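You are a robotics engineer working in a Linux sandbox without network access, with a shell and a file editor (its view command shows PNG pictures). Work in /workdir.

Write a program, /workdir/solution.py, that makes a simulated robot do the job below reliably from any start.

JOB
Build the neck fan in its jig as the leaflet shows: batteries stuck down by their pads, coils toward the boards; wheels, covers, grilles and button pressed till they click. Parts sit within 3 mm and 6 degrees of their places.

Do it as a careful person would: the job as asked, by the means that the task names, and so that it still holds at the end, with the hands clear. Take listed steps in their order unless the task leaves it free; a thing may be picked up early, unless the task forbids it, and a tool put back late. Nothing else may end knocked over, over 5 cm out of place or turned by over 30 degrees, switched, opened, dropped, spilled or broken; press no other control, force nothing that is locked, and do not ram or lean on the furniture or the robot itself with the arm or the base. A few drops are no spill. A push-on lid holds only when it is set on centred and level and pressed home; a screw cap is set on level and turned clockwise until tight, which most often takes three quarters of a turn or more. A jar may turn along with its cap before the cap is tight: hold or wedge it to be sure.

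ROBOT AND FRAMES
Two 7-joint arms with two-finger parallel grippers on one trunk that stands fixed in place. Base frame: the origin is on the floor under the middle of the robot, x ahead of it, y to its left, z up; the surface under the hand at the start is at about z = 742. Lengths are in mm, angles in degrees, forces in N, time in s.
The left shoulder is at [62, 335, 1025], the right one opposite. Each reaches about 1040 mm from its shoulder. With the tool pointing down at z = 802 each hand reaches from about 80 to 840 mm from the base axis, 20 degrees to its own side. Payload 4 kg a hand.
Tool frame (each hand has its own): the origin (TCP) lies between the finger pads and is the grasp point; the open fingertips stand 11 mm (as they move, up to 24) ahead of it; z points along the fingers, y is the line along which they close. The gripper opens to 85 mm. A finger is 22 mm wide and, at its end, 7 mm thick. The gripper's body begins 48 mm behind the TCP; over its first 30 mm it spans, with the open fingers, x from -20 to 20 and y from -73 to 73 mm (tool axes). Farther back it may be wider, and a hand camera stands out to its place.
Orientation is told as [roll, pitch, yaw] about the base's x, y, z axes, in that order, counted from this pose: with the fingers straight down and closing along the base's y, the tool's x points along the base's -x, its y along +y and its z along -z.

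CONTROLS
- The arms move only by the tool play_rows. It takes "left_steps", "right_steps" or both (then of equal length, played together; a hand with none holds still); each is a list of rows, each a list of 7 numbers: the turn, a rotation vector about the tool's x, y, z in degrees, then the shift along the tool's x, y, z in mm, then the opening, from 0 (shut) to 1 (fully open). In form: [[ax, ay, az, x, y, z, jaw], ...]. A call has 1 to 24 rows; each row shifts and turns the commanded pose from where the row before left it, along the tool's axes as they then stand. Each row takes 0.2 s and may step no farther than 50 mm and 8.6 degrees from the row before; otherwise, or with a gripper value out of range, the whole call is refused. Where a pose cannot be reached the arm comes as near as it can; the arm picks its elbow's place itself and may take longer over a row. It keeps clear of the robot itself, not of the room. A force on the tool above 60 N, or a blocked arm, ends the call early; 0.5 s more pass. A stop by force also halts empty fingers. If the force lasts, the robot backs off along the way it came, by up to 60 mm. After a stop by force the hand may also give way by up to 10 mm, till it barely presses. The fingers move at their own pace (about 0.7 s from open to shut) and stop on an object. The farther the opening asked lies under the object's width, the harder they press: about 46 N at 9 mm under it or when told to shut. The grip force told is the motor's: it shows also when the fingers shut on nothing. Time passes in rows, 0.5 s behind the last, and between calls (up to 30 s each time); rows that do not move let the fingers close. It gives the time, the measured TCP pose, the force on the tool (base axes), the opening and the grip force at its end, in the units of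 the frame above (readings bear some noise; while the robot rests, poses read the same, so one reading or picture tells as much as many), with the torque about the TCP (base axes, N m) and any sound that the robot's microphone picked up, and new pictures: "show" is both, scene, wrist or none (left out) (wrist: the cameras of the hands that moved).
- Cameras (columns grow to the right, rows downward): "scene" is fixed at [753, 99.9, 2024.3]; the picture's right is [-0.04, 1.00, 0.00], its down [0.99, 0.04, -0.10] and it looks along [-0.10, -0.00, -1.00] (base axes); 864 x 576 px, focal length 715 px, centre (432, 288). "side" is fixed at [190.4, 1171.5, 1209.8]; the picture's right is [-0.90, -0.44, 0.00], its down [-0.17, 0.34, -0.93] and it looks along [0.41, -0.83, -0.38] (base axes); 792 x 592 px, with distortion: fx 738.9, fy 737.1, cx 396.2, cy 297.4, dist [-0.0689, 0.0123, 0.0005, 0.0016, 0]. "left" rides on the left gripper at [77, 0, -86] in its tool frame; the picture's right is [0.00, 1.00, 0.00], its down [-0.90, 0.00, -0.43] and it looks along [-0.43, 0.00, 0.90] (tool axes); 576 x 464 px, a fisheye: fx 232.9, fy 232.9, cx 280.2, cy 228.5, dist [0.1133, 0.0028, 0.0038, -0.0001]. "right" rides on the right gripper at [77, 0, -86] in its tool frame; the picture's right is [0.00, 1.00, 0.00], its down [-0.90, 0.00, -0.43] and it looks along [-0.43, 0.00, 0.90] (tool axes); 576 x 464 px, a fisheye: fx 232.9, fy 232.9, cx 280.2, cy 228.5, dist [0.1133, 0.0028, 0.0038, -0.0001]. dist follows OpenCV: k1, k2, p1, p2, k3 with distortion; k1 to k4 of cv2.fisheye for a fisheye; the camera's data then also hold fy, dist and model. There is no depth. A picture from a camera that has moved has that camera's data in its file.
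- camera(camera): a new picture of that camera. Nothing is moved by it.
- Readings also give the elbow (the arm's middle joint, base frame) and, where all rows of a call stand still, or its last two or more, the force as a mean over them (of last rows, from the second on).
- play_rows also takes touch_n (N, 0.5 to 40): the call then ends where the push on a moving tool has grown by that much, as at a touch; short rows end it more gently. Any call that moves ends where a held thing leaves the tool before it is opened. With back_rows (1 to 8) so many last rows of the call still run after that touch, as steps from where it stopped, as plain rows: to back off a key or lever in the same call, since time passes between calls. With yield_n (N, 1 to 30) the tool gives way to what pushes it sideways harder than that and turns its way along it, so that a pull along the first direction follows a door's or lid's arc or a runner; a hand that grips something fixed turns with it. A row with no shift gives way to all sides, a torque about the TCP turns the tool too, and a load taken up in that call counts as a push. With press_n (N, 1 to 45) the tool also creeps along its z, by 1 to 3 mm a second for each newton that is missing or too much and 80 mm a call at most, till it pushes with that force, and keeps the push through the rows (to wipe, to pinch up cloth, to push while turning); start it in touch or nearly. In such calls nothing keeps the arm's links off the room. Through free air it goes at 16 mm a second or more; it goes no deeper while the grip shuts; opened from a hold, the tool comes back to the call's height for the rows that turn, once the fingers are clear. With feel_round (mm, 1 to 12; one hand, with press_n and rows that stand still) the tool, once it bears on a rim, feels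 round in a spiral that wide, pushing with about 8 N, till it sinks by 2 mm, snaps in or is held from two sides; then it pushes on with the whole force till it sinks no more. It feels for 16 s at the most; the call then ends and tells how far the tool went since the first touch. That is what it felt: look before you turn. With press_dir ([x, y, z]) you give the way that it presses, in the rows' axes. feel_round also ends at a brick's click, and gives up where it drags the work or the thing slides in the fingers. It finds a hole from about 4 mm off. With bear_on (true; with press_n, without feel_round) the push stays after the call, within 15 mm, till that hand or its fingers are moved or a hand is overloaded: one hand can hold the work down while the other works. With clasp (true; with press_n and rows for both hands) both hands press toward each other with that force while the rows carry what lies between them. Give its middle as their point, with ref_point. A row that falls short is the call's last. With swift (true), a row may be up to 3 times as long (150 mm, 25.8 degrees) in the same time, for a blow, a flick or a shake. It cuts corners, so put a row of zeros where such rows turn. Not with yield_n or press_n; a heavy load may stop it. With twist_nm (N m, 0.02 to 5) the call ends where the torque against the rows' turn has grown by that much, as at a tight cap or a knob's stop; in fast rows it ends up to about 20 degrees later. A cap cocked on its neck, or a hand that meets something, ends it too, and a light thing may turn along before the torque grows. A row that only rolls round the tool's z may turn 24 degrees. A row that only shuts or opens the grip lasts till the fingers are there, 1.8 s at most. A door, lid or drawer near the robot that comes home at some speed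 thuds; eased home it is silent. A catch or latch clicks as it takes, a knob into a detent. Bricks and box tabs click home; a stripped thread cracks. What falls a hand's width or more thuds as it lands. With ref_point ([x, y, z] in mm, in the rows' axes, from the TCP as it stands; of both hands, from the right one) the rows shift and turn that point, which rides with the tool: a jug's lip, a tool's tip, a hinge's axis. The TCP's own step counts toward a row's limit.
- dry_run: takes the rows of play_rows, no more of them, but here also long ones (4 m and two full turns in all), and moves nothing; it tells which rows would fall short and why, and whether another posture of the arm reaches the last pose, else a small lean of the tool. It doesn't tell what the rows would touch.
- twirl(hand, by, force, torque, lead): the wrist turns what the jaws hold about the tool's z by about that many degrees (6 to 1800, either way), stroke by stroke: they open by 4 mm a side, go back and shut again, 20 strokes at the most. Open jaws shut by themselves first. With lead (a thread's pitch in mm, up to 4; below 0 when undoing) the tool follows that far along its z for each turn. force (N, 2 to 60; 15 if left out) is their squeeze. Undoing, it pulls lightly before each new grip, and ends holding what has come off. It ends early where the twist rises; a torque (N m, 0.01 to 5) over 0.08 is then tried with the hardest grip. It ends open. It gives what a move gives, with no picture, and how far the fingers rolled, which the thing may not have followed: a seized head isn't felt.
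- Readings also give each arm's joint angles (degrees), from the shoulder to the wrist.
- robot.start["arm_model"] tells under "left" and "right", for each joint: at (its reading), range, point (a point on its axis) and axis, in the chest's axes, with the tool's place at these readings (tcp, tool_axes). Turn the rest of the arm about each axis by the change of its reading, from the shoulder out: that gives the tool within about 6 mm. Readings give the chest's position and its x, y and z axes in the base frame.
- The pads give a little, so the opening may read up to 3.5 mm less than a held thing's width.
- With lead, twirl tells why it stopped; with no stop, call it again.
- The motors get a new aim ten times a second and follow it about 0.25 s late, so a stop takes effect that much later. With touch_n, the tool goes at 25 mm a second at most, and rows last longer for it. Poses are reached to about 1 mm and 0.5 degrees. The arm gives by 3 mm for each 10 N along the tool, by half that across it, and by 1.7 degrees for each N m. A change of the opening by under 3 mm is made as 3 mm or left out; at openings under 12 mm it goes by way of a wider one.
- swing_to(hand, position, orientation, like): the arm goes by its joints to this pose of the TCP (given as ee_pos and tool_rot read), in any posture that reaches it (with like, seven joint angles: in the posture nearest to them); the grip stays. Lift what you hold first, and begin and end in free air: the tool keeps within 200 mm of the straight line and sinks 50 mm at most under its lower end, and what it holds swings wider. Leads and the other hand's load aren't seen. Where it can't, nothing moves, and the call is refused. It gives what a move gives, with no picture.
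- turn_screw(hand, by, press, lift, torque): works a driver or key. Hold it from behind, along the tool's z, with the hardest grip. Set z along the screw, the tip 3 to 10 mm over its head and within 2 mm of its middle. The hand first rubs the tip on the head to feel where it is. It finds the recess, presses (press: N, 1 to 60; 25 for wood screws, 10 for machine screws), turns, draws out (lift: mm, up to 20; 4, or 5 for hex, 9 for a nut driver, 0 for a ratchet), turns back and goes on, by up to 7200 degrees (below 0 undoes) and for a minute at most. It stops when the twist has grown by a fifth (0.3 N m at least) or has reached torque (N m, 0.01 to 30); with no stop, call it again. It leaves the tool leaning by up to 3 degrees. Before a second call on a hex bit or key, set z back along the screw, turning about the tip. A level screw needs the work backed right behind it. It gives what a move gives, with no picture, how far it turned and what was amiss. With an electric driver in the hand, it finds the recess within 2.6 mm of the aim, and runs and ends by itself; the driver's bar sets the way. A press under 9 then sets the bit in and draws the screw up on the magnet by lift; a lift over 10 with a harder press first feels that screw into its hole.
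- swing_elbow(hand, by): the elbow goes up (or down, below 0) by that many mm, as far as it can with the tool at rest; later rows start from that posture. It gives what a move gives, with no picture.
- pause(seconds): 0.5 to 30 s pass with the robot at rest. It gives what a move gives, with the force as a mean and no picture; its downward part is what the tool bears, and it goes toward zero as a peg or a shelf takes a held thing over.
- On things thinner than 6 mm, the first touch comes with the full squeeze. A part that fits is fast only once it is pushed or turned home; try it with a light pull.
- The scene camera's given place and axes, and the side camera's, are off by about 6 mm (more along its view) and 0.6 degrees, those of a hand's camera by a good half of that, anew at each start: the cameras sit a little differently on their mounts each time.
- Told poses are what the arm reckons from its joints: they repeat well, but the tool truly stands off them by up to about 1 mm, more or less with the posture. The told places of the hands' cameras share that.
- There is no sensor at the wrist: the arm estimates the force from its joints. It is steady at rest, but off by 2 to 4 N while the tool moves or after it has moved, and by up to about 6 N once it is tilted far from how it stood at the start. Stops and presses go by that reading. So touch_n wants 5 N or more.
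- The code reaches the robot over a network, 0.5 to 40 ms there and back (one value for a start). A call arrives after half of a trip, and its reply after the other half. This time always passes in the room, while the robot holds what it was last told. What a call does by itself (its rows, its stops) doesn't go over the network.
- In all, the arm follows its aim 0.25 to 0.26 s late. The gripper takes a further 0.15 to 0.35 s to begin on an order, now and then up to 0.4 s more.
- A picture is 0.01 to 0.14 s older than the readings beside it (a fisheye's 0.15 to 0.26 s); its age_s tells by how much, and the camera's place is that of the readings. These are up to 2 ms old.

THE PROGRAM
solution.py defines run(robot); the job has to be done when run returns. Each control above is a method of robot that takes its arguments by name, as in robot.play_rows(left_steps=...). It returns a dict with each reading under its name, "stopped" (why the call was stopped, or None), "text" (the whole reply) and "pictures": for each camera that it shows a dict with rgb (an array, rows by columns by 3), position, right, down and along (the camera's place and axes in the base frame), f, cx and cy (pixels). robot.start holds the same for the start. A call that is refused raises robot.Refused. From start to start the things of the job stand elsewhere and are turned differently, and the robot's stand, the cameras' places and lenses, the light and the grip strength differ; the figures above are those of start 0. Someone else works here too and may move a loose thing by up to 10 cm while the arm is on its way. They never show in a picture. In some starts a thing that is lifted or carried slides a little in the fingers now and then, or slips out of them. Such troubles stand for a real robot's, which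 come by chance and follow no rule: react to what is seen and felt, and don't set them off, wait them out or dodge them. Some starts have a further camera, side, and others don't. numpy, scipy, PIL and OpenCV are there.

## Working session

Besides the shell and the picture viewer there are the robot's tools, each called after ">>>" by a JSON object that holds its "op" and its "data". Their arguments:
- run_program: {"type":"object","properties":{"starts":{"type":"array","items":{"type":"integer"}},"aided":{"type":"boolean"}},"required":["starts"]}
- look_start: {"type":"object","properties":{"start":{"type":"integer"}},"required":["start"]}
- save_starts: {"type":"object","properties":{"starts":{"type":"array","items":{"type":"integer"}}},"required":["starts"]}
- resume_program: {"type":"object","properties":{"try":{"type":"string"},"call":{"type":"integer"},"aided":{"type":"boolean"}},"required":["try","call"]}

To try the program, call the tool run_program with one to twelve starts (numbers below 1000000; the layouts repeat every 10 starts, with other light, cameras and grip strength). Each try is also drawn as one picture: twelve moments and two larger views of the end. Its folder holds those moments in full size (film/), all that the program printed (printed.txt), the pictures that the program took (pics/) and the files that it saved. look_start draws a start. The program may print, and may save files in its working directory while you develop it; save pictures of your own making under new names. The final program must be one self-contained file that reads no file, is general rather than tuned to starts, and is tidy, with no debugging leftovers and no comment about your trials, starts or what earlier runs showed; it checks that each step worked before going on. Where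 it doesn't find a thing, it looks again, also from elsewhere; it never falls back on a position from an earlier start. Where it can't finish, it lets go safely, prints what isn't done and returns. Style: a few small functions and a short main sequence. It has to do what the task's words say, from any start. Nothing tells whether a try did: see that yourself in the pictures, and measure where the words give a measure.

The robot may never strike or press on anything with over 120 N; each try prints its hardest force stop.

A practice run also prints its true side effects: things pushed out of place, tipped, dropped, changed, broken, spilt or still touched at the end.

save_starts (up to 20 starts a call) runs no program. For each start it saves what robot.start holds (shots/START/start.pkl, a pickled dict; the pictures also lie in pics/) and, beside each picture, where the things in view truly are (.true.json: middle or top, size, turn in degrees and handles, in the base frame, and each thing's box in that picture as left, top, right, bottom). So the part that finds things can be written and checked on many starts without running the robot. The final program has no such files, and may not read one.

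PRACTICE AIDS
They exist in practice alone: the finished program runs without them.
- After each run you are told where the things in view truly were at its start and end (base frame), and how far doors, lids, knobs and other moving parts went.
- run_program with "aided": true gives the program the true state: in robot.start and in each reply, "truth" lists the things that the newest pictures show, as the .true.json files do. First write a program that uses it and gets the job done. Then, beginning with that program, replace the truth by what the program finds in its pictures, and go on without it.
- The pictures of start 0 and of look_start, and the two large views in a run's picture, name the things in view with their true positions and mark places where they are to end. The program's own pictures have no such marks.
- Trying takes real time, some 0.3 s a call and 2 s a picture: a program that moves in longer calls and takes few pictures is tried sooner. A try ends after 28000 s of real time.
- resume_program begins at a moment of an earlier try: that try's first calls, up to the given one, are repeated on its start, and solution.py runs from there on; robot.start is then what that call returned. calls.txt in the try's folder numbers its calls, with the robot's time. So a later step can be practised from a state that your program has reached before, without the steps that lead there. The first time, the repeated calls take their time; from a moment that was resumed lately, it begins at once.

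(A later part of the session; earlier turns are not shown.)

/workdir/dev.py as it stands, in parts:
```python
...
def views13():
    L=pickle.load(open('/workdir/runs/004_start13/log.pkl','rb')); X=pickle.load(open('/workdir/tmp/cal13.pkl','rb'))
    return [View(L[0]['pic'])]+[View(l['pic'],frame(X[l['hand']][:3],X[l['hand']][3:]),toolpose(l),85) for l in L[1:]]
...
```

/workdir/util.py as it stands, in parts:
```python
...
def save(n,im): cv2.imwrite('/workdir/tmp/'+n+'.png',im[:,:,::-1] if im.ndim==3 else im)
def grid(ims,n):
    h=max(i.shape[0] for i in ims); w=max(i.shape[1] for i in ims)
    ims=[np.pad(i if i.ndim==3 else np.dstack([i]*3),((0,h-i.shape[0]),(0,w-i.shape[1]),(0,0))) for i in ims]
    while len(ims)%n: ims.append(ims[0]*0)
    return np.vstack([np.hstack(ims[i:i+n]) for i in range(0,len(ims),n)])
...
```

```bash
cd /workdir && cat mv.py util.py dev.py ed.py geo.py tmp/lst.py; cat solution.py
```

```text
SH={'left':np.array([60,330,1025.]),'right':np.array([60,-330,1025.])}
def wrap(a): return (a+180)%360-180
def Rz(a): return Rot.from_euler('z',a,degrees=True).as_matrix()
def split(R):
    z=-R[:,2]; ax=np.cross([0,0,1],z); s=np.linalg.norm(ax)
    tilt=ax/(s+1e-12)*np.arctan2(s,z[2]); Y=Rot.from_rotvec(-tilt).as_matrix()@R@R0
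    return np.degrees(np.arctan2(Y[1,0],Y[0,0])),tilt
def join(yaw,tilt): return Rot.from_rotvec(tilt).as_matrix()@Rz(yaw)@R0
def azim(h,p,R):
    w=p-309.5*R[:,2]-SH[h]; return np.degrees(np.arctan2(w[1],w[0]))
def rows_of(poses,jaw):
    return [[*map(float,Rot.from_matrix(Ra.T@Rb).as_rotvec(degrees=True)),*map(float,Ra.T@(pb-pa)),float(jaw)] for (pa,Ra),(pb,Rb) in zip(poses,poses[1:])]
class Bot:
    def __init__(s,robot): s.r=robot; s.s=robot.start; s.log=[]
    def pose(s,h): return np.array(s.s[h+'_ee_pos']),rot(s.s[h+'_tool_rot'])
    def go(s,h,p,R,jaw=1,still=0,step=45,**k):
        p=np.array(p,float); p0,Ra=s.pose(h)
        y0,t0=split(Ra); y1,t1=split(R)
        c=azim(h,p0,Ra)+180+s.s[h+'_joint angles'][6]*(1 if h=='right' else -1); y0=c+wrap(y0-c)
        c=azim(h,p,R)+180; y1=c+wrap(y1-c)
        n=max(1,int(np.ceil(max(np.linalg.norm(p-p0)/step,np.hypot(y1-y0,np.degrees(np.linalg.norm(t1-t0)))/7.3))))
        rows=rows_of([(p0+(p-p0)*u,join(y0+(y1-y0)*u,t0+(t1-t0)*u)) for u in np.linspace(0,1,n+1)],jaw)+[[0]*6+[jaw]]*still
        for i in range(0,len(rows),24):
            s.s=s.r.play_rows(**{h+'_steps':rows[i:i+24]},**k)
        q,Q=s.pose(h)
        print('go',h,np.round(p),np.round(rpy(R)),'err',np.round(q-p,1),np.round(Rot.from_matrix(Q@R.T).as_rotvec(degrees=True),1),'F',s.s[h+'_ft_force'],np.round(s.s[h+'_joint angles']),s.s['stopped'],s.s['t'])
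        return s.s
    def snap(s,h,tag):
        r=s.r.camera(camera=h); s.log.append(dict(tag=tag,hand=h,pic=r['pictures'][h],pose=s.pose(h) if h in SH else None,truth=r.get('truth'),opening=s.s.get(h+'_opening')))
        return Cam(r['pictures'][h])
    def dump(s):
        import pickle; pickle.dump(s.log,open('log.pkl','wb'))
np.set_printoptions(suppress=True,linewidth=200)
import json, glob, pickle
from geo import *
def load(path):
    d=json.load(open(path[:-4]+'.json')); d['rgb']=cv2.imread(path)[:,:,::-1].copy(); return Cam(d)
def warp(c,o,ex,ey,w,h,res):
    u,v=np.meshgrid(np.arange(w/res)*res,np.arange(h/res)*res)
    uv=c.proj(o+u[...,None]*ex+v[...,None]*ey).astype(np.float32)
    return cv2.remap(c.rgb,uv[...,0],uv[...,1],cv2.INTER_CUBIC)
def save(n,im): cv2.imwrite('/workdir/tmp/'+n+'.png',im[:,:,::-1] if im.ndim==3 else im)
def grid(ims,n):
    h=max(i.shape[0] for i in ims); w=max(i.shape[1] for i in ims)
    ims=[np.pad(i if i.ndim==3 else np.dstack([i]*3),((0,h-i.shape[0]),(0,w-i.shape[1]),(0,0))) for i in ims]
    while len(ims)%n: ims.append(ims[0]*0)
    return np.vstack([np.hstack(ims[i:i+n]) for i in range(0,len(ims),n)])
def zoom(c,P,size,n=250):
    P=np.array(P,float); d=P-c.p; d/=np.linalg.norm(d)
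    up=np.array([0,0,1.]) if abs(d[2])<.97 else -c.R[:,1]
    ex=np.cross(d,up); ex/=np.linalg.norm(ex); ey=np.cross(d,ex)
    return warp(c,P-(ex+ey)*size/2,ex,ey,size*.9999,size*.9999,size/n)
import glob,pickle,json,sys
for f in sorted(glob.glob('/workdir/src/[a-y]*.py')): exec(compile(open(f).read(),f,'exec'))
import util
from scipy.optimize import least_squares
def soft(m,s): return np.sign(m)*np.sqrt(np.log1p((m/s)**2))*min(1,s/.7)
from util import save,grid
np.set_printoptions(suppress=True,linewidth=200,precision=2)
def toolpose(l):
    T=np.eye(4); T[:3,3],T[:3,:3]=l['pose']; return T
def views13():
    L=pickle.load(open('/workdir/runs/004_start13/log.pkl','rb')); X=pickle.load(open('/workdir/tmp/cal13.pkl','rb'))
    return [View(L[0]['pic'])]+[View(l['pic'],frame(X[l['hand']][:3],X[l['hand']][3:]),toolpose(l),85) for l in L[1:]]
def show(v,items,n=400,margin=15):
    px=[visible_contour(e,p,v)[1] for e,p in items]; al=np.vstack(px)
    if not len(al): return np.zeros((n,n,3),np.uint8)
    c=(al.min(0)+al.max(0))/2; s=n/((al.max(0)-al.min(0)).max()+2*margin)
    A=np.array([[s,0,n/2-s*c[0]],[0,s,n/2-s*c[1]]]); im=cv2.warpAffine(v.rgb,A,(n,n),flags=cv2.INTER_CUBIC)
    for p,col in zip(px,[(255,0,255),(0,255,255),(255,255,0)]*9):
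        for q in p: cv2.circle(im,tuple(np.round((A[:,:2]@q+A[:,2])*8).astype(int)),5,col,-1,cv2.LINE_AA,3)
    return im
def six(T): return np.r_[T[:3,3],turn_of(flat(yaw=-yaw_of(T))@T)[:2],yaw_of(T)]
def refine(groups,V,pose,shift=True):
    for gi,g in enumerate(groups):
        def mod(x):
            e=g.copy(); e[:,:3]+=e[:,3:6]*x[0]; e[:,2]+=(x[1]+x[2])/2 if g[0,6] else x[1]; e[:,6]+=(x[2]-x[1])/2 if g[0,6] else 0; e[:,7]+=x[2] if g[0,7] else 0; e[:,:2]+=x[3:5]*shift; return e
        x=np.zeros(5)
        for reach in (4,3,2):
            M=[(v,v.sees(apply(pose,contour(mod(x),pose,v)[0])),match(mod(x),pose,v,reach)) for v in V]
            def res(x,raw=False):
                r=[];w=[]
                for v,s,m in M:
                    m.points=contour(mod(x),pose,v)[0][s]; r.append(m.misses(pose)); w.append(m.weights*(length(apply(pose,g[s,:3])-v.pose[:3,3])<190))
                r,w=np.concatenate(r),np.concatenate(w)
                return (r,w) if raw else np.r_[w*soft(r,reach/4),x*.3]
            x=least_squares(res,x,max_nfev=12).x
        r,w=res(x,True); print(f'  g{gi} at',g[0,:3],'dn,dzb,dzt,dx,dy',x,'med',np.median(abs(r[w>0])).round(2),'w',w[w>0].mean().round(2))
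def sub(f,*pairs):
    f='/workdir/src/'+f if '/' not in f else f
    s=open(f).read()
    for a,b in pairs:
        assert s.count(a)==1,(s.count(a),a)
        s=s.replace(a,b)
    open(f,'w').write(s)
def block(f,start,end,new):
    f='/workdir/src/'+f; s=open(f).read(); a=s.index(start); b=s.index(end,a+1) if end else len(s)
    open(f,'w').write(s[:a]+new+s[b:])
import numpy as np, cv2
from scipy.spatial.transform import Rotation as Rot
R0=np.diag([-1.,1,-1])
def rot(rpy): return Rot.from_euler('xyz',rpy,degrees=True).as_matrix()@R0
def rpy(R): return Rot.from_matrix(R@R0.T).as_euler('xyz',degrees=True)
class Cam:
    def __init__(s,p):
        s.p=np.array(p['position'],float)
        R=np.array([p['right'],p['down'],p['along']],float).T
        u,_,v=np.linalg.svd(R); s.R=u@v
        s.f=p['f']; s.fy=p.get('fy',p['f']); s.cx=p['cx']; s.cy=p['cy']
        s.model=p.get('model'); s.dist=np.array(p.get('dist',[0,0,0,0,0]),float)
        s.rgb=p.get('rgb')
        s.K=np.array([[s.f,0,s.cx],[0,s.fy,s.cy],[0,0,1]])
    def proj(s,P):
        P=np.asarray(P,float); q=(P-s.p)@s.R
        if s.model=='fisheye':
            r=np.hypot(q[...,0],q[...,1])+1e-9; t=np.arctan2(r,q[...,2]); k=s.dist
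            td=t*(1+t*t*(k[0]+t*t*(k[1]+t*t*(k[2]+t*t*k[3]))))
            x,y=q[...,0]*td/r,q[...,1]*td/r
        else:
            x,y=q[...,0]/q[...,2],q[...,1]/q[...,2]; k=s.dist; r2=x*x+y*y
            g=1+r2*(k[0]+r2*(k[1]+r2*k[4]))
            x,y=x*g+2*k[2]*x*y+k[3]*(r2+2*x*x), y*g+k[2]*(r2+2*y*y)+2*k[3]*x*y
        return np.stack([s.f*x+s.cx,s.fy*y+s.cy],-1)
    def ray(s,uv):
        uv=np.asarray(uv,float); sh=uv.shape[:-1]
        if s.model=='fisheye':
            x,y=(uv[...,0]-s.cx)/s.f,(uv[...,1]-s.cy)/s.fy; td=np.hypot(x,y)+1e-12; k=s.dist
            T=np.linspace(0,1.7,2000); t=np.interp(td,T*(1+T*T*(k[0]+T*T*(k[1]+T*T*(k[2]+T*T*k[3])))),T)
            d=np.stack([x/td*np.sin(t),y/td*np.sin(t),np.cos(t)],-1)
        else:
            n=cv2.undistortPoints(uv.reshape(-1,1,2),s.K,s.dist).reshape(*sh,2)
            d=np.concatenate([n,np.ones((*sh,1))],-1); d/=np.linalg.norm(d,axis=-1,keepdims=True)
        return d@s.R.T
    def plane(s,uv,z):
        d=s.ray(uv); return s.p+d*((z-s.p[2])/d[...,2:])
def tri(obs):
    A=np.zeros((3,3)); b=np.zeros(3)
    for c,uv in obs:
        d=c.ray(uv); M=np.eye(3)-np.outer(d,d); A+=M; b+=M@c.p
    return np.linalg.solve(A,b)
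import json,glob,pickle,sys
for i in map(int,sys.argv[1:]):
    T={}
    for f in glob.glob(f'shots/{i}/pics/*.true.json'):
        d=json.load(open(f))
        for k in d:
            if k not in('time_s','things'): print(k,d[k])
        for t in d['things']:
            T[(t['name'],tuple(t.get('centre',[])))]=t
    s=pickle.load(open(f'shots/{i}/start.pkl','rb'))
    print('== start',i,s['left_ee_pos'],s['right_ee_pos'],s['left_joint angles'],s['right_joint angles'])
    for k in sorted(T):
        t=dict(T[k]); t.pop('box',0)
        print('  ',*[v for v in t.values()])
import numpy as np, cv2
from scipy.spatial.transform import Rotation as Rot
R0=np.diag([-1.,1,-1])
def rot(rpy): return Rot.from_euler('xyz',rpy,degrees=True).as_matrix()@R0
def rpy(R): return Rot.from_matrix(R@R0.T).as_euler('xyz',degrees=True)
class Cam:
    def __init__(s,p):
        s.p=np.array(p['position'],float)
        R=np.array([p['right'],p['down'],p['along']],float).T
        u,_,v=np.linalg.svd(R); s.R=u@v
        s.f=p['f']; s.fy=p.get('fy',p['f']); s.cx=p['cx']; s.cy=p['cy']
        s.model=p.get('model'); s.dist=np.array(p.get('dist',[0,0,0,0,0]),float)
        s.rgb=p.get('rgb')
        s.K=np.array([[s.f,0,s.cx],[0,s.fy,s.cy],[0,0,1]])
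    def proj(s,P):
        P=np.asarray(P,float); q=(P-s.p)@s.R
        if s.model=='fisheye':
            r=np.hypot(q[...,0],q[...,1])+1e-9; t=np.arctan2(r,q[...,2]); k=s.dist
            td=t*(1+t*t*(k[0]+t*t*(k[1]+t*t*(k[2]+t*t*k[3]))))
            x,y=q[...,0]*td/r,q[...,1]*td/r
        else:
            x,y=q[...,0]/q[...,2],q[...,1]/q[...,2]; k=s.dist; r2=x*x+y*y
            g=1+r2*(k[0]+r2*(k[1]+r2*k[4]))
            x,y=x*g+2*k[2]*x*y+k[3]*(r2+2*x*x), y*g+k[2]*(r2+2*y*y)+2*k[3]*x*y
        return np.stack([s.f*x+s.cx,s.fy*y+s.cy],-1)
    def ray(s,uv):
        uv=np.asarray(uv,float); sh=uv.shape[:-1]
        if s.model=='fisheye':
            x,y=(uv[...,0]-s.cx)/s.f,(uv[...,1]-s.cy)/s.fy; td=np.hypot(x,y)+1e-12; k=s.dist
            T=np.linspace(0,1.7,2000); t=np.interp(td,T*(1+T*T*(k[0]+T*T*(k[1]+T*T*(k[2]+T*T*k[3])))),T)
            d=np.stack([x/td*np.sin(t),y/td*np.sin(t),np.cos(t)],-1)
        else:
            n=cv2.undistortPoints(uv.reshape(-1,1,2),s.K,s.dist).reshape(*sh,2)
            d=np.concatenate([n,np.ones((*sh,1))],-1); d/=np.linalg.norm(d,axis=-1,keepdims=True)
        return d@s.R.T
    def plane(s,uv,z):
        d=s.ray(uv); return s.p+d*((z-s.p[2])/d[...,2:])
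def tri(obs):
    A=np.zeros((3,3)); b=np.zeros(3)
    for c,uv in obs:
        d=c.ray(uv); M=np.eye(3)-np.outer(d,d); A+=M; b+=M@c.p
    return np.linalg.solve(A,b)
SH={'left':np.array([60,330,1025.]),'right':np.array([60,-330,1025.])}
def wrap(a): return (a+180)%360-180
def Rz(a): return Rot.from_euler('z',a,degrees=True).as_matrix()
def split(R):
    z=-R[:,2]; ax=np.cross([0,0,1],z); s=np.linalg.norm(ax)
    tilt=ax/(s+1e-12)*np.arctan2(s,z[2]); Y=Rot.from_rotvec(-tilt).as_matrix()@R@R0
    return np.degrees(np.arctan2(Y[1,0],Y[0,0])),tilt
def join(yaw,tilt): return Rot.from_rotvec(tilt).as_matrix()@Rz(yaw)@R0
def azim(h,p,R):
    w=p-309.5*R[:,2]-SH[h]; return np.degrees(np.arctan2(w[1],w[0]))
def rows_of(poses,jaw):
    return [[*map(float,Rot.from_matrix(Ra.T@Rb).as_rotvec(degrees=True)),*map(float,Ra.T@(pb-pa)),float(jaw)] for (pa,Ra),(pb,Rb) in zip(poses,poses[1:])]
class Bot:
    def __init__(s,robot): s.r=robot; s.s=robot.start; s.log=[]
    def pose(s,h): return np.array(s.s[h+'_ee_pos']),rot(s.s[h+'_tool_rot'])
    def go(s,h,p,R,jaw=1,still=0,step=45,**k):
        p=np.array(p,float); p0,Ra=s.pose(h)
        y0,t0=split(Ra); y1,t1=split(R)
        c=azim(h,p0,Ra)+180+s.s[h+'_joint angles'][6]*(1 if h=='right' else -1); y0=c+wrap(y0-c)
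        c=azim(h,p,R)+180; y1=c+wrap(y1-c)
        n=max(1,int(np.ceil(max(np.linalg.norm(p-p0)/step,np.hypot(y1-y0,np.degrees(np.linalg.norm(t1-t0)))/7.3))))
        rows=rows_of([(p0+(p-p0)*u,join(y0+(y1-y0)*u,t0+(t1-t0)*u)) for u in np.linspace(0,1,n+1)],jaw)+[[0]*6+[jaw]]*still
        for i in range(0,len(rows),24):
            s.s=s.r.play_rows(**{h+'_steps':rows[i:i+24]},**k)
        q,Q=s.pose(h)
        print('go',h,np.round(p),np.round(rpy(R)),'err',np.round(q-p,1),np.round(Rot.from_matrix(Q@R.T).as_rotvec(degrees=True),1),'F',s.s[h+'_ft_force'],np.round(s.s[h+'_joint angles']),s.s['stopped'],s.s['t'])
        return s.s
    def snap(s,h,tag):
        r=s.r.camera(camera=h); s.log.append(dict(tag=tag,hand=h,pic=r['pictures'][h],pose=s.pose(h) if h in SH else None,truth=r.get('truth'),opening=s.s.get(h+'_opening')))
        return Cam(r['pictures'][h])
    def dump(s):
        import pickle; pickle.dump(s.log,open('log.pkl','wb'))
np.set_printoptions(suppress=True,linewidth=200)
def run(robot):
    b=Bot(robot); Z=743; h='right'
    out=open('out.txt','w')
    b.go('right',[520,-400,820],join(150,[0,0,0]))
    S={'c':b.pose(h)}
    def mv(tag,d,yaw=0,jaw=1,still=0,n=1,**k):
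        p,R=S['c']; P=[(p+np.array(d)*u,Rz(yaw*u)@R) for u in np.linspace(0,1,n+1)]
        b.s=robot.play_rows(right_steps=rows_of(P,jaw)+[[0]*6+[jaw]]*still,**k); S['c']=P[-1]; rep(tag)
    def rep(tag):
        q,Q=b.pose(h); p,R=S['c']
        print(tag,'err',np.round(q-p,1),np.round(Rot.from_matrix(Q@R.T).as_rotvec(degrees=True),1),'z',round(q[2]-Z,1),'F',b.s[h+'_ft_force'],b.s[h+'_opening'],b.s['stopped'],b.s['t'],file=out)
    mv('zero',[0,0,0]); b.s=robot.pause(seconds=2); rep('pause')
    for d in ([40,0,0],[-40,0,0],[0,40,0],[0,-40,0],[0,0,-20],[0,0,20]): mv(str(d),d)
    b.s=robot.pause(seconds=1); rep('pause')
    for d in ([.3,0,0],)*4+([-.3,0,0],)*4+([0,.3,0],)*3+([0,-.3,0],)*3: mv(str(d),d)
    mv('yaw',[0,0,0],.3); mv('yaw',[0,0,0],.3)
    mv('down',[0,0,-40],n=4)
    for w in (85,60,42,20,13,6,0):
        mv(f'jaw{w}',[0,0,0],jaw=w/85); b.snap(h,'jaw')
        mv('touch',[0,0,-32],jaw=w/85,n=16,touch_n=6)
        if w==85: print(b.s['text'],list(b.s),file=out)
        q,Q=b.pose(h); S['c']=(np.array([*S['c'][0][:2],q[2]]),S['c'][1])
        b.s=robot.pause(seconds=.5); rep('  pause')
        if w in(0,13):
            mv('  in',[0,0,-2],jaw=w/85,n=2); mv('  in',[0,0,-3],jaw=w/85,n=2)
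            mv('  press',[0,0,0],jaw=w/85,n=8,press_n=40); print(b.s['text'][-400:],file=out)
            mv('  zero',[0,0,0],jaw=w/85)
        mv('  up',[0,0,Z+37-S['c'][0][2]],jaw=w/85)
    b.dump()
```

View /workdir/start0/pics/000_scene.png

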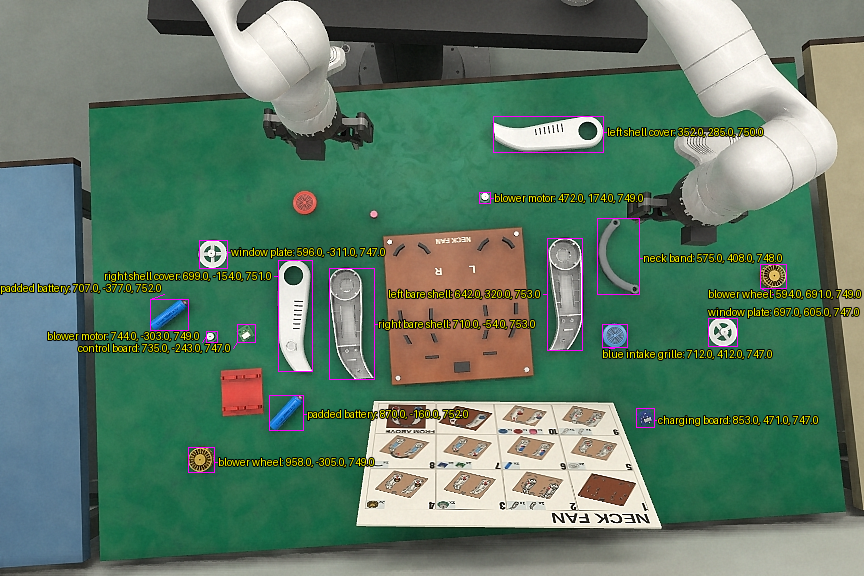

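View /workdir/tmp/b.png

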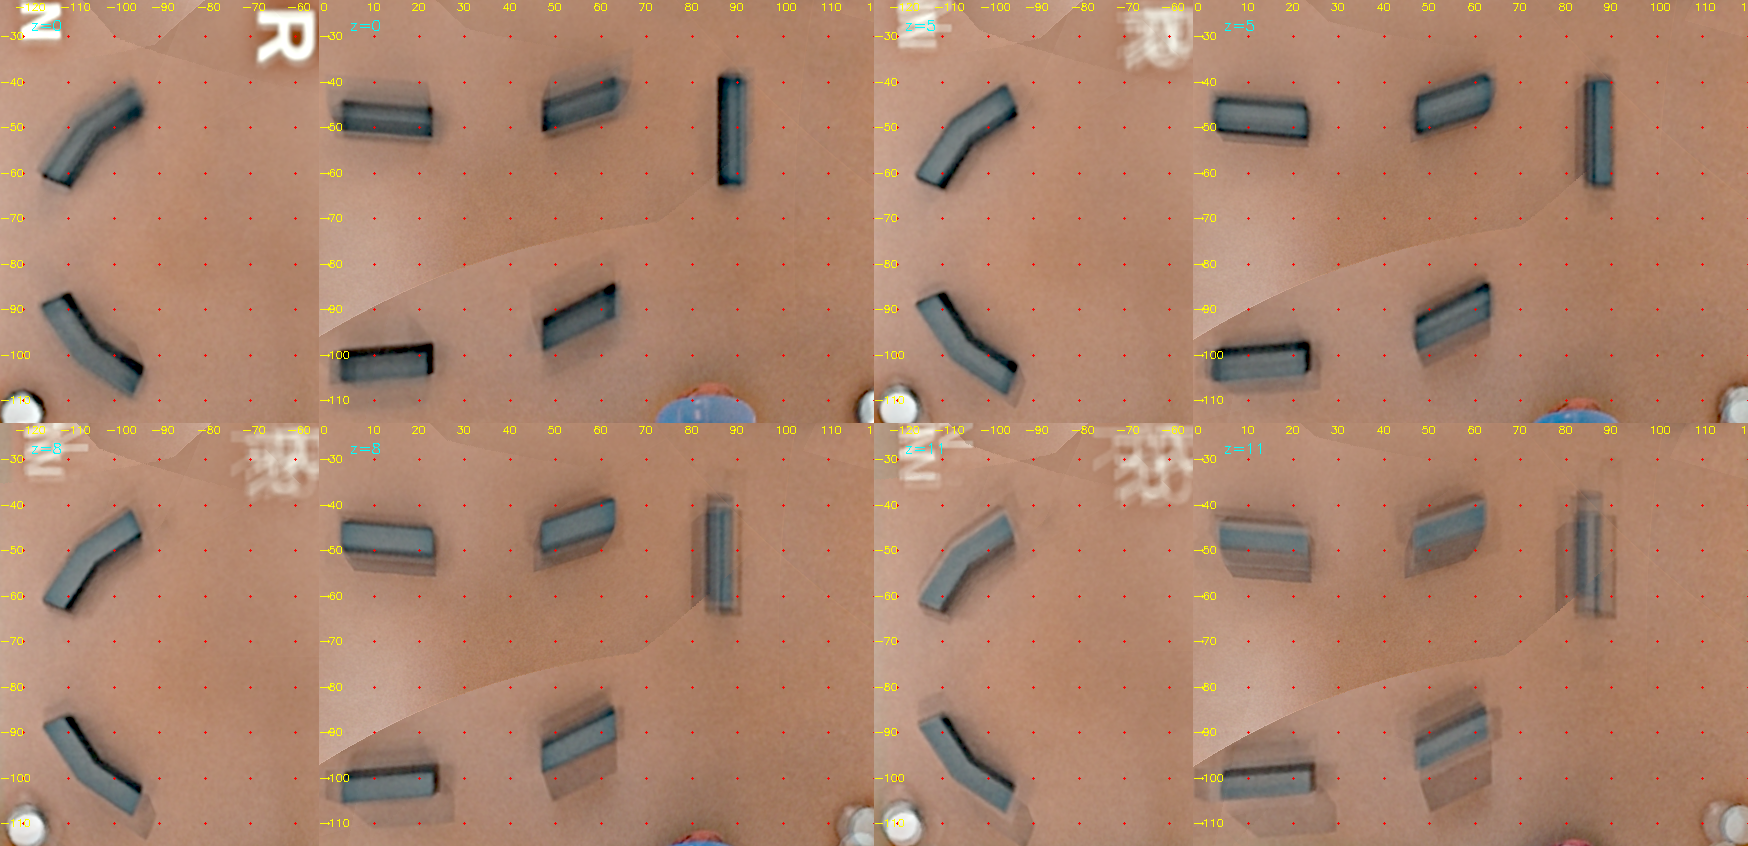

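```bash
cd /workdir && python3 tmp/lst.py 0 13; cat tmp/m2.py; cat runs/005*/out.txt | cut -c1-260 | tail -42; ls runs/*
```

```text
== start 0 [549.4, 421.3, 1021.8] [453.2, -76.2, 1002.7] [20.2, 33.6, 55.0, 76.9, -27.2, 83.2, -146.6] [16.6, 25.9, -24.7, 83.8, 11.0, 72.6, 137.7]
   blower motor [472.0, 174.0, 749.0] [20.0, 20.0, 14.0] 168.0 0 [742.0, 756.0]
   blower motor [744.0, -303.0, 749.0] [20.0, 20.0, 14.0] 34.0 0 [742.0, 756.0]
   blower wheel [594.0, 691.0, 749.0] [41.0, 39.0, 13.0] -60.0 0 [742.0, 755.0]
   blower wheel [958.0, -305.0, 749.0] [41.0, 39.0, 13.0] 148.0 0 [742.0, 755.0]
   blue intake grille [712.0, 412.0, 747.0] [42.0, 42.0, 9.0] -76.0 0 [742.0, 751.0]
   charging board [853.0, 471.0, 747.0] [24.0, 24.0, 10.0] -64.0 0 [742.0, 752.0]
   control board [735.0, -243.0, 747.0] [24.0, 24.0, 10.0] -55.0 0 [742.0, 752.0]
   left bare shell [642.0, 320.0, 753.0] [68.0, 196.0, 22.0] -84.0 0 [742.0, 764.0]
   left shell cover [352.0, 285.0, 750.0] [68.0, 196.0, 15.0] -170.0 0 [742.0, 757.0]
   neck band [575.0, 408.0, 748.0] [139.0, 54.0, 12.0] -163.0 0 [742.0, 754.0]
   padded battery [707.0, -377.0, 752.0] [71.0, 18.0, 19.0] 131.0 0 [742.0, 762.0]
   padded battery [870.0, -160.0, 752.0] [71.0, 18.0, 19.0] 140.0 0 [742.0, 762.0]
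   right bare shell [710.0, -54.0, 753.0] [68.0, 196.0, 22.0] -84.0 0 [742.0, 764.0]
   right shell cover [699.0, -154.0, 751.0] [68.0, 196.0, 18.0] -89.0 0 [742.0, 760.0]
   window plate [596.0, -311.0, 747.0] [51.0, 51.0, 10.0] 4.0 0 [742.0, 752.0]
   window plate [697.0, 605.0, 747.0] [51.0, 51.0, 10.0] -142.0 0 [742.0, 752.0]
== start 13 [524.1, 143.2, 1014.7] [495.4, -222.7, 1011.2] [1.1, 32.0, -36.0, 75.1, 18.5, 78.7, 143.5] [-24.8, 34.9, -65.5, 85.9, 31.9, 79.6, 137.4]
   blower motor [606.0, -471.0, 750.0] [20.0, 20.0, 14.0] -168.0 0 [743.0, 756.0]
   blower motor [627.0, 367.0, 750.0] [20.0, 20.0, 14.0] 133.0 0 [743.0, 756.0]
   blower wheel [690.0, 471.0, 749.0] [41.0, 39.0, 13.0] 141.0 0 [743.0, 755.0]
   blower wheel [815.0, -329.0, 749.0] [41.0, 39.0, 13.0] -97.0 0 [743.0, 755.0]
   blue intake grille [932.0, 283.0, 747.0] [42.0, 42.0, 9.0] 26.0 0 [743.0, 752.0]
   charging board [655.0, 103.0, 748.0] [24.0, 24.0, 10.0] -35.0 0 [743.0, 752.0]
   control board [731.0, -315.0, 748.0] [24.0, 24.0, 10.0] 169.0 0 [743.0, 752.0]
   left bare shell [476.0, 27.0, 754.0] [68.0, 196.0, 22.0] -171.0 0 [743.0, 765.0]
   left shell cover [481.0, 257.0, 750.0] [68.0, 196.0, 15.0] -102.0 0 [743.0, 758.0]
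   neck band [717.0, 252.0, 749.0] [139.0, 54.0, 12.0] -174.0 0 [743.0, 755.0]
   padded battery [668.0, -307.0, 752.0] [71.0, 18.0, 19.0] 59.0 0 [743.0, 762.0]
   padded battery [738.0, -215.0, 759.0] [71.0, 18.0, 19.0] 91.0 12 [742.0, 775.0]
   right bare shell [388.0, -191.0, 754.0] [68.0, 196.0, 22.0] 0.0 0 [743.0, 765.0]
   right shell cover [391.0, -434.0, 752.0] [68.0, 196.0, 18.0] -30.0 0 [743.0, 761.0]
   window plate [522.0, 430.0, 748.0] [51.0, 51.0, 10.0] 82.0 0 [743.0, 752.0]
   window plate [695.0, -529.0, 748.0] [51.0, 51.0, 10.0] -178.0 0 [743.0, 752.0]
import sys; sys.path.insert(0,'/workdir')
from dev import *
V=views13(); Z=743
T={'jig':(jig_edges(),V[1:26]+V[180:190],flat(651.1,-67.8,755,3.1)),
'shell':(shell_edges(),V[26:45],flat(393.8,-259.2,Z,90.3)),
'cover':(cover_edges(),V[45:63],flat(361.7,-496.5,Z,60)),
'motor':(motor_edges(),V[70:77],flat(606.5,-470,Z)),
'motorL':(motor_edges(),V[113:120],flat(627,367,Z)),
'wheel':(wheel_edges(),V[106:113],flat(690,471,Z)),
'plate':(plate_edges(),V[77:84],flat(695,-528,Z,2)),
'battery':(battery_edges(),V[84:91],flat(666.5,-308,Z,59)),
'boardR':(board_edges(LIME,.8,9.4),V[91:99],flat(731,-314.5,Z,169+90)),
'boardL':(board_edges(BLUE,1,6.5),V[152:159],flat(655.5,103,Z,-35+90)),
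'band':(band_edges(),V[140:152],flat(717,252,Z,-174)@flat(0,-19,0,90)),
'grille':(grille_edges(RED),V[63:70],flat(536,-262,Z)),
'button':(button_edges(),V[99:106],flat(720,-238,Z))}
import d13
for n,i,uv in (('grille',68,None),('button',105,None)):
    c=d13.C[i]; p=T[n][2]; im=util.warp(c,p[:3,3]+[-30,-30,6],np.array([0,1,0]),np.array([1,0,0]),60,60,.5).astype(int); m=np.argwhere(im[...,0]-im[...,1]>70).mean(0)*.5-30; p[:2,3]+=m
ims=[]
for n in sys.argv[1:] or T:
    g,vs,p=T[n]; e=np.vstack(g)
    p,q=fit(e,vs,p,[5,5,.01,.01,.01,3],reaches=(8,5,3,2)); print(n,six(p),round(q,2),len(e))
    refine(g,vs,p,n not in('battery',))
    ims+=[show(v,[(e,p)],280) for v in vs[1:4:2]]
save('a',grid(ims,6))
  pause err [-0.3  0.1  0. ] [-0.3 -0.1 -0. ] z 23.8 F [-1.0, -2.3, 0.1] 20.5 None 50.7
  up err [ 0.  -0.1  0.1] [-0.3 -0.1 -0. ] z 37.1 F [-1.5, -0.4, -1.1] 20.5 None 51.4
jaw13 err [ 0.  -0.1  0. ] [-0.3 -0.1 -0. ] z 37.0 F [-1.4, -0.2, -1.3] 13.1 None 52.5
touch err [-0.7  0.1 19. ] [-0.3 -0.1 -0. ] z 24.0 F [-0.6, -1.2, -0.3] 13.1 stopped in row 10 (right hand): the force on the tool changed by as much as was asked; the commanded pose now lies on the row's line, as far along as the tool got 55.0
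  pause err [-0.5  0.1  0. ] [-0.3 -0.1 -0. ] z 24.0 F [-0.2, -1.2, -1.1] 13.1 None 56.0
  in err [-0.5  0.1  2. ] [-0.3 -0.1 -0. ] z 24.0 F [-1.2, -1.2, 3.1] 13.1 None 56.9
  in err [-0.5  0.1  4.9] [-0.3 -0.1 -0. ] z 23.9 F [-2.9, -1.1, 9.0] 13.1 None 57.8
  press err [-0.3  0.4  4.8] [-0.4  0.  -0. ] z 23.8 F [-11.2, 0.0, 39.1] 14.1 None 59.9
9.1]
right_mean force: [-10.1, -0.09, 35.2]
right_moment: [0.12, 0.35, 0.05]
right_opening: 14.1
right_grasp_force: 3.1
right_joint angles: [-10.2, 42.9, -2.2, 102.3, 2.7, 34.9, -23.2]
right_elbow: [341.2, -386.1, 1333.0]
right joints allow a turn about the tool's z of: [210.0, -250.0]
chest position: [-0.9, 0.5, 1024.8]
chest axes: [[1.0, 0.0, 0.0009], [0.0, 1.0, -0.0006], [-0.0009, 0.0006, 1.0]]
  zero err [-0.3  0.4  4.8] [-0.4  0.  -0. ] z 23.8 F [-11.1, 0.0, 39.2] 14.1 None 60.7
  up err [  0.4   0.2 -13. ] [-0.3 -0.2 -0. ] z 24.0 F [-0.6, -1.4, 5.0] 13.1 None 61.4
jaw6 err [  0.7  -0.1 -13.1] [-0.3 -0.1 -0. ] z 23.9 F [-2.3, -1.4, 6.4] 6.4 None 66.9
touch err [ 0.3  0.  18.9] [-0.3  0.1  0. ] z 23.9 F [-0.8, -1.1, 0.0] 6.4 stopped in row 3 (right hand): the force on the tool changed by as much as was asked; the commanded pose now lies on the row's line, as far along as the tool got 68.1
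  pause err [0.4 0.  0. ] [-0.2  0.1  0. ] z 23.9 F [-0.9, -0.9, -0.6] 6.1 None 69.1
  up err [-0.1  0.2  0.3] [-0.2  0.   0. ] z 37.3 F [-0.8, -1.0, -0.4] 6.1 None 70.0
jaw0 err [ 0.1  0.2 -0.8] [-0.2  0.   0. ] z 36.2 F [-0.1, -1.2, 0.0] 0.0 None 71.1
touch err [ 0.3  0.  18.6] [-0.3  0.1  0. ] z 23.6 F [-2.3, -0.7, 0.6] 0.0 stopped in row 9 (right hand): the force on the tool changed by as much as was asked; the commanded pose now lies on the row's line, as far along as the tool got 73.5
  pause err [ 0.4 -0.1  0. ] [-0.2  0.   0. ] z 23.6 F [-2.4, -0.4, -0.1] 0.0 None 74.6
  in err [ 0.4 -0.1  2. ] [-0.2  0.   0. ] z 23.6 F [-3.3, -0.5, 3.9] 0.0 None 75.5
  in err [ 0.4 -0.1  5. ] [-0.2  0.   0. ] z 23.6 F [-5.3, -0.4, 10.0] 0.0 None 76.4
  press err [ 0.4 -0.1  4.9] [-0.3 -0.1 -0. ] z 23.5 F [-13.6, 0.5, 39.7] 0.0 None 78.5
39.7]
right_mean force: [-12.52, 0.3, 35.61]
right_moment: [0.03, 0.0, 0.04]
right_opening: 0.0
right_grasp_force: 36.0
right_joint angles: [-10.2, 43.0, -2.1, 102.1, 2.3, 34.9, -22.7]
right_elbow: [341.1, -386.1, 1333.0]
right joints allow a turn about the tool's z of: [210.0, -250.0]
chest position: [-1.0, 0.5, 1024.8]
chest axes: [[1.0, 0.0, 0.0009], [0.0, 1.0, -0.0006], [-0.0009, 0.0006, 1.0]]
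  zero err [ 0.4 -0.1  4.9] [-0.3 -0.1 -0. ] z 23.5 F [-13.7, 0.4, 39.7] 0.0 None 79.2
  up err [  0.8  -0.1 -13.4] [-0.2  0.  -0.1] z 23.6 F [-2.2, -1.5, 5.2] 0.0 None 80.0
runs/002_start1:
pics

runs/003_start0:
calls.txt
film
film.png
pics
printed.txt
solution.py

runs/004_start13:
calls.txt
film
film.png
log.pkl
pics
printed.txt
solution.py

runs/005_start13:
calls.txt
film
film.png
log.pkl
out.txt
pics
printed.txt
solution.py
```

View /workdir/tmp/l0.png

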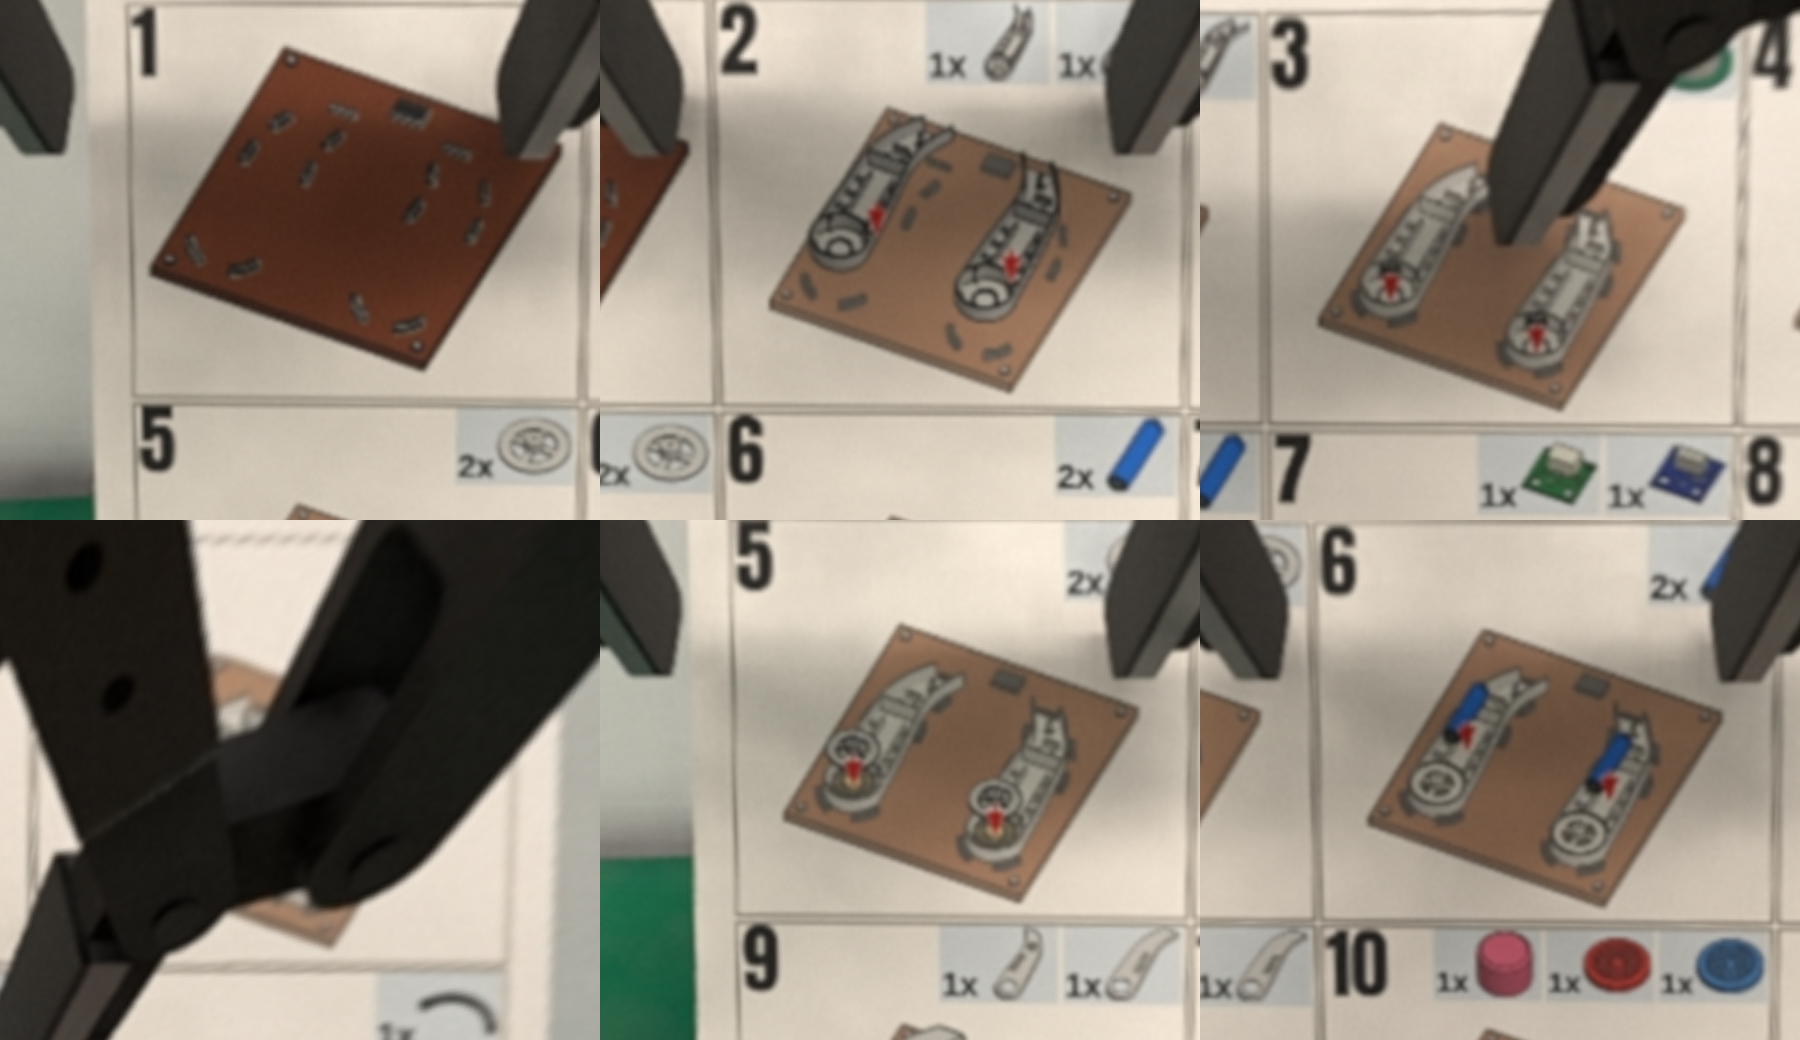

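```bash
cd /workdir && cat d13.py && cat > tmp/q1.py <<'E'
import sys; sys.path.insert(0,'/workdir')
from dev import *
V=views13()
save('a',grid([V[i].rgb for i in (28,33,38,42,50,143)],3))
E
python3 tmp/q1.py
```

```text
from ba import *
np.set_printoptions(suppress=True,linewidth=200,precision=2)
L=pickle.load(open('/workdir/runs/004_start13/log.pkl','rb')); X=pickle.load(open('/workdir/tmp/cal13.pkl','rb'))
C=[None]+[corrected(l['pic'],X[l['hand']]) for l in L[1:]]
MASK=np.zeros((464,576),np.uint8); cv2.circle(MASK,(280,228),280,255,-1); MASK[262:,:212]=0; MASK[262:,358:]=0; MASK[365:]=0
def ortho(c,pose,x0,x1,y0,y1,z,res):
    # picture: x to the right, y up
    a=np.radians(pose[3]); ex=np.array([np.cos(a),np.sin(a),0]); ey=np.array([-np.sin(a),np.cos(a),0])
    u,v=np.meshgrid(np.arange(x0,x1,res),np.arange(y1,y0,-res))
    P=np.array(pose[:3])+[0,0,z]+u[...,None]*ex+v[...,None]*ey
    uv=c.proj(P).astype(np.float32); d=P-c.p; n=np.linalg.norm(d,axis=-1)
    w=(cv2.remap(MASK,uv[...,0],uv[...,1],cv2.INTER_LINEAR)>250)*(-d[...,2]/n)**4*(130/n)**4
    return cv2.remap(c.rgb,uv[...,0],uv[...,1],cv2.INTER_CUBIC),w
def comp(cs,pose,x0,x1,y0,y1,z,res,gain=1,ticks=10):
    A=[ortho(c,pose,x0,x1,y0,y1,z,res) for c in cs]
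    im=sum(a*w[...,None] for a,w in A)/(sum(w for a,w in A)[...,None]+1e-9)
    b=cv2.GaussianBlur(im,(0,0),3/res); im=np.clip(b+(im-b)*gain,0,255).astype(np.uint8)
    for x in range(-300,300,ticks):
        for y in range(-300,300,ticks):
            cv2.circle(im,(round((x-x0)/res),round((y1-y)/res)),1,(255,0,0) if x and y else (255,255,0),-1)
        cv2.putText(im,str(x),(round((x-x0)/res)-8,10),0,.35,(255,255,0)); cv2.putText(im,str(x),(0,round((y1-x)/res)+3),0,.35,(255,255,0))
    cv2.putText(im,f'z={z}',(30,30),0,.5,(0,255,255))
    return im
```

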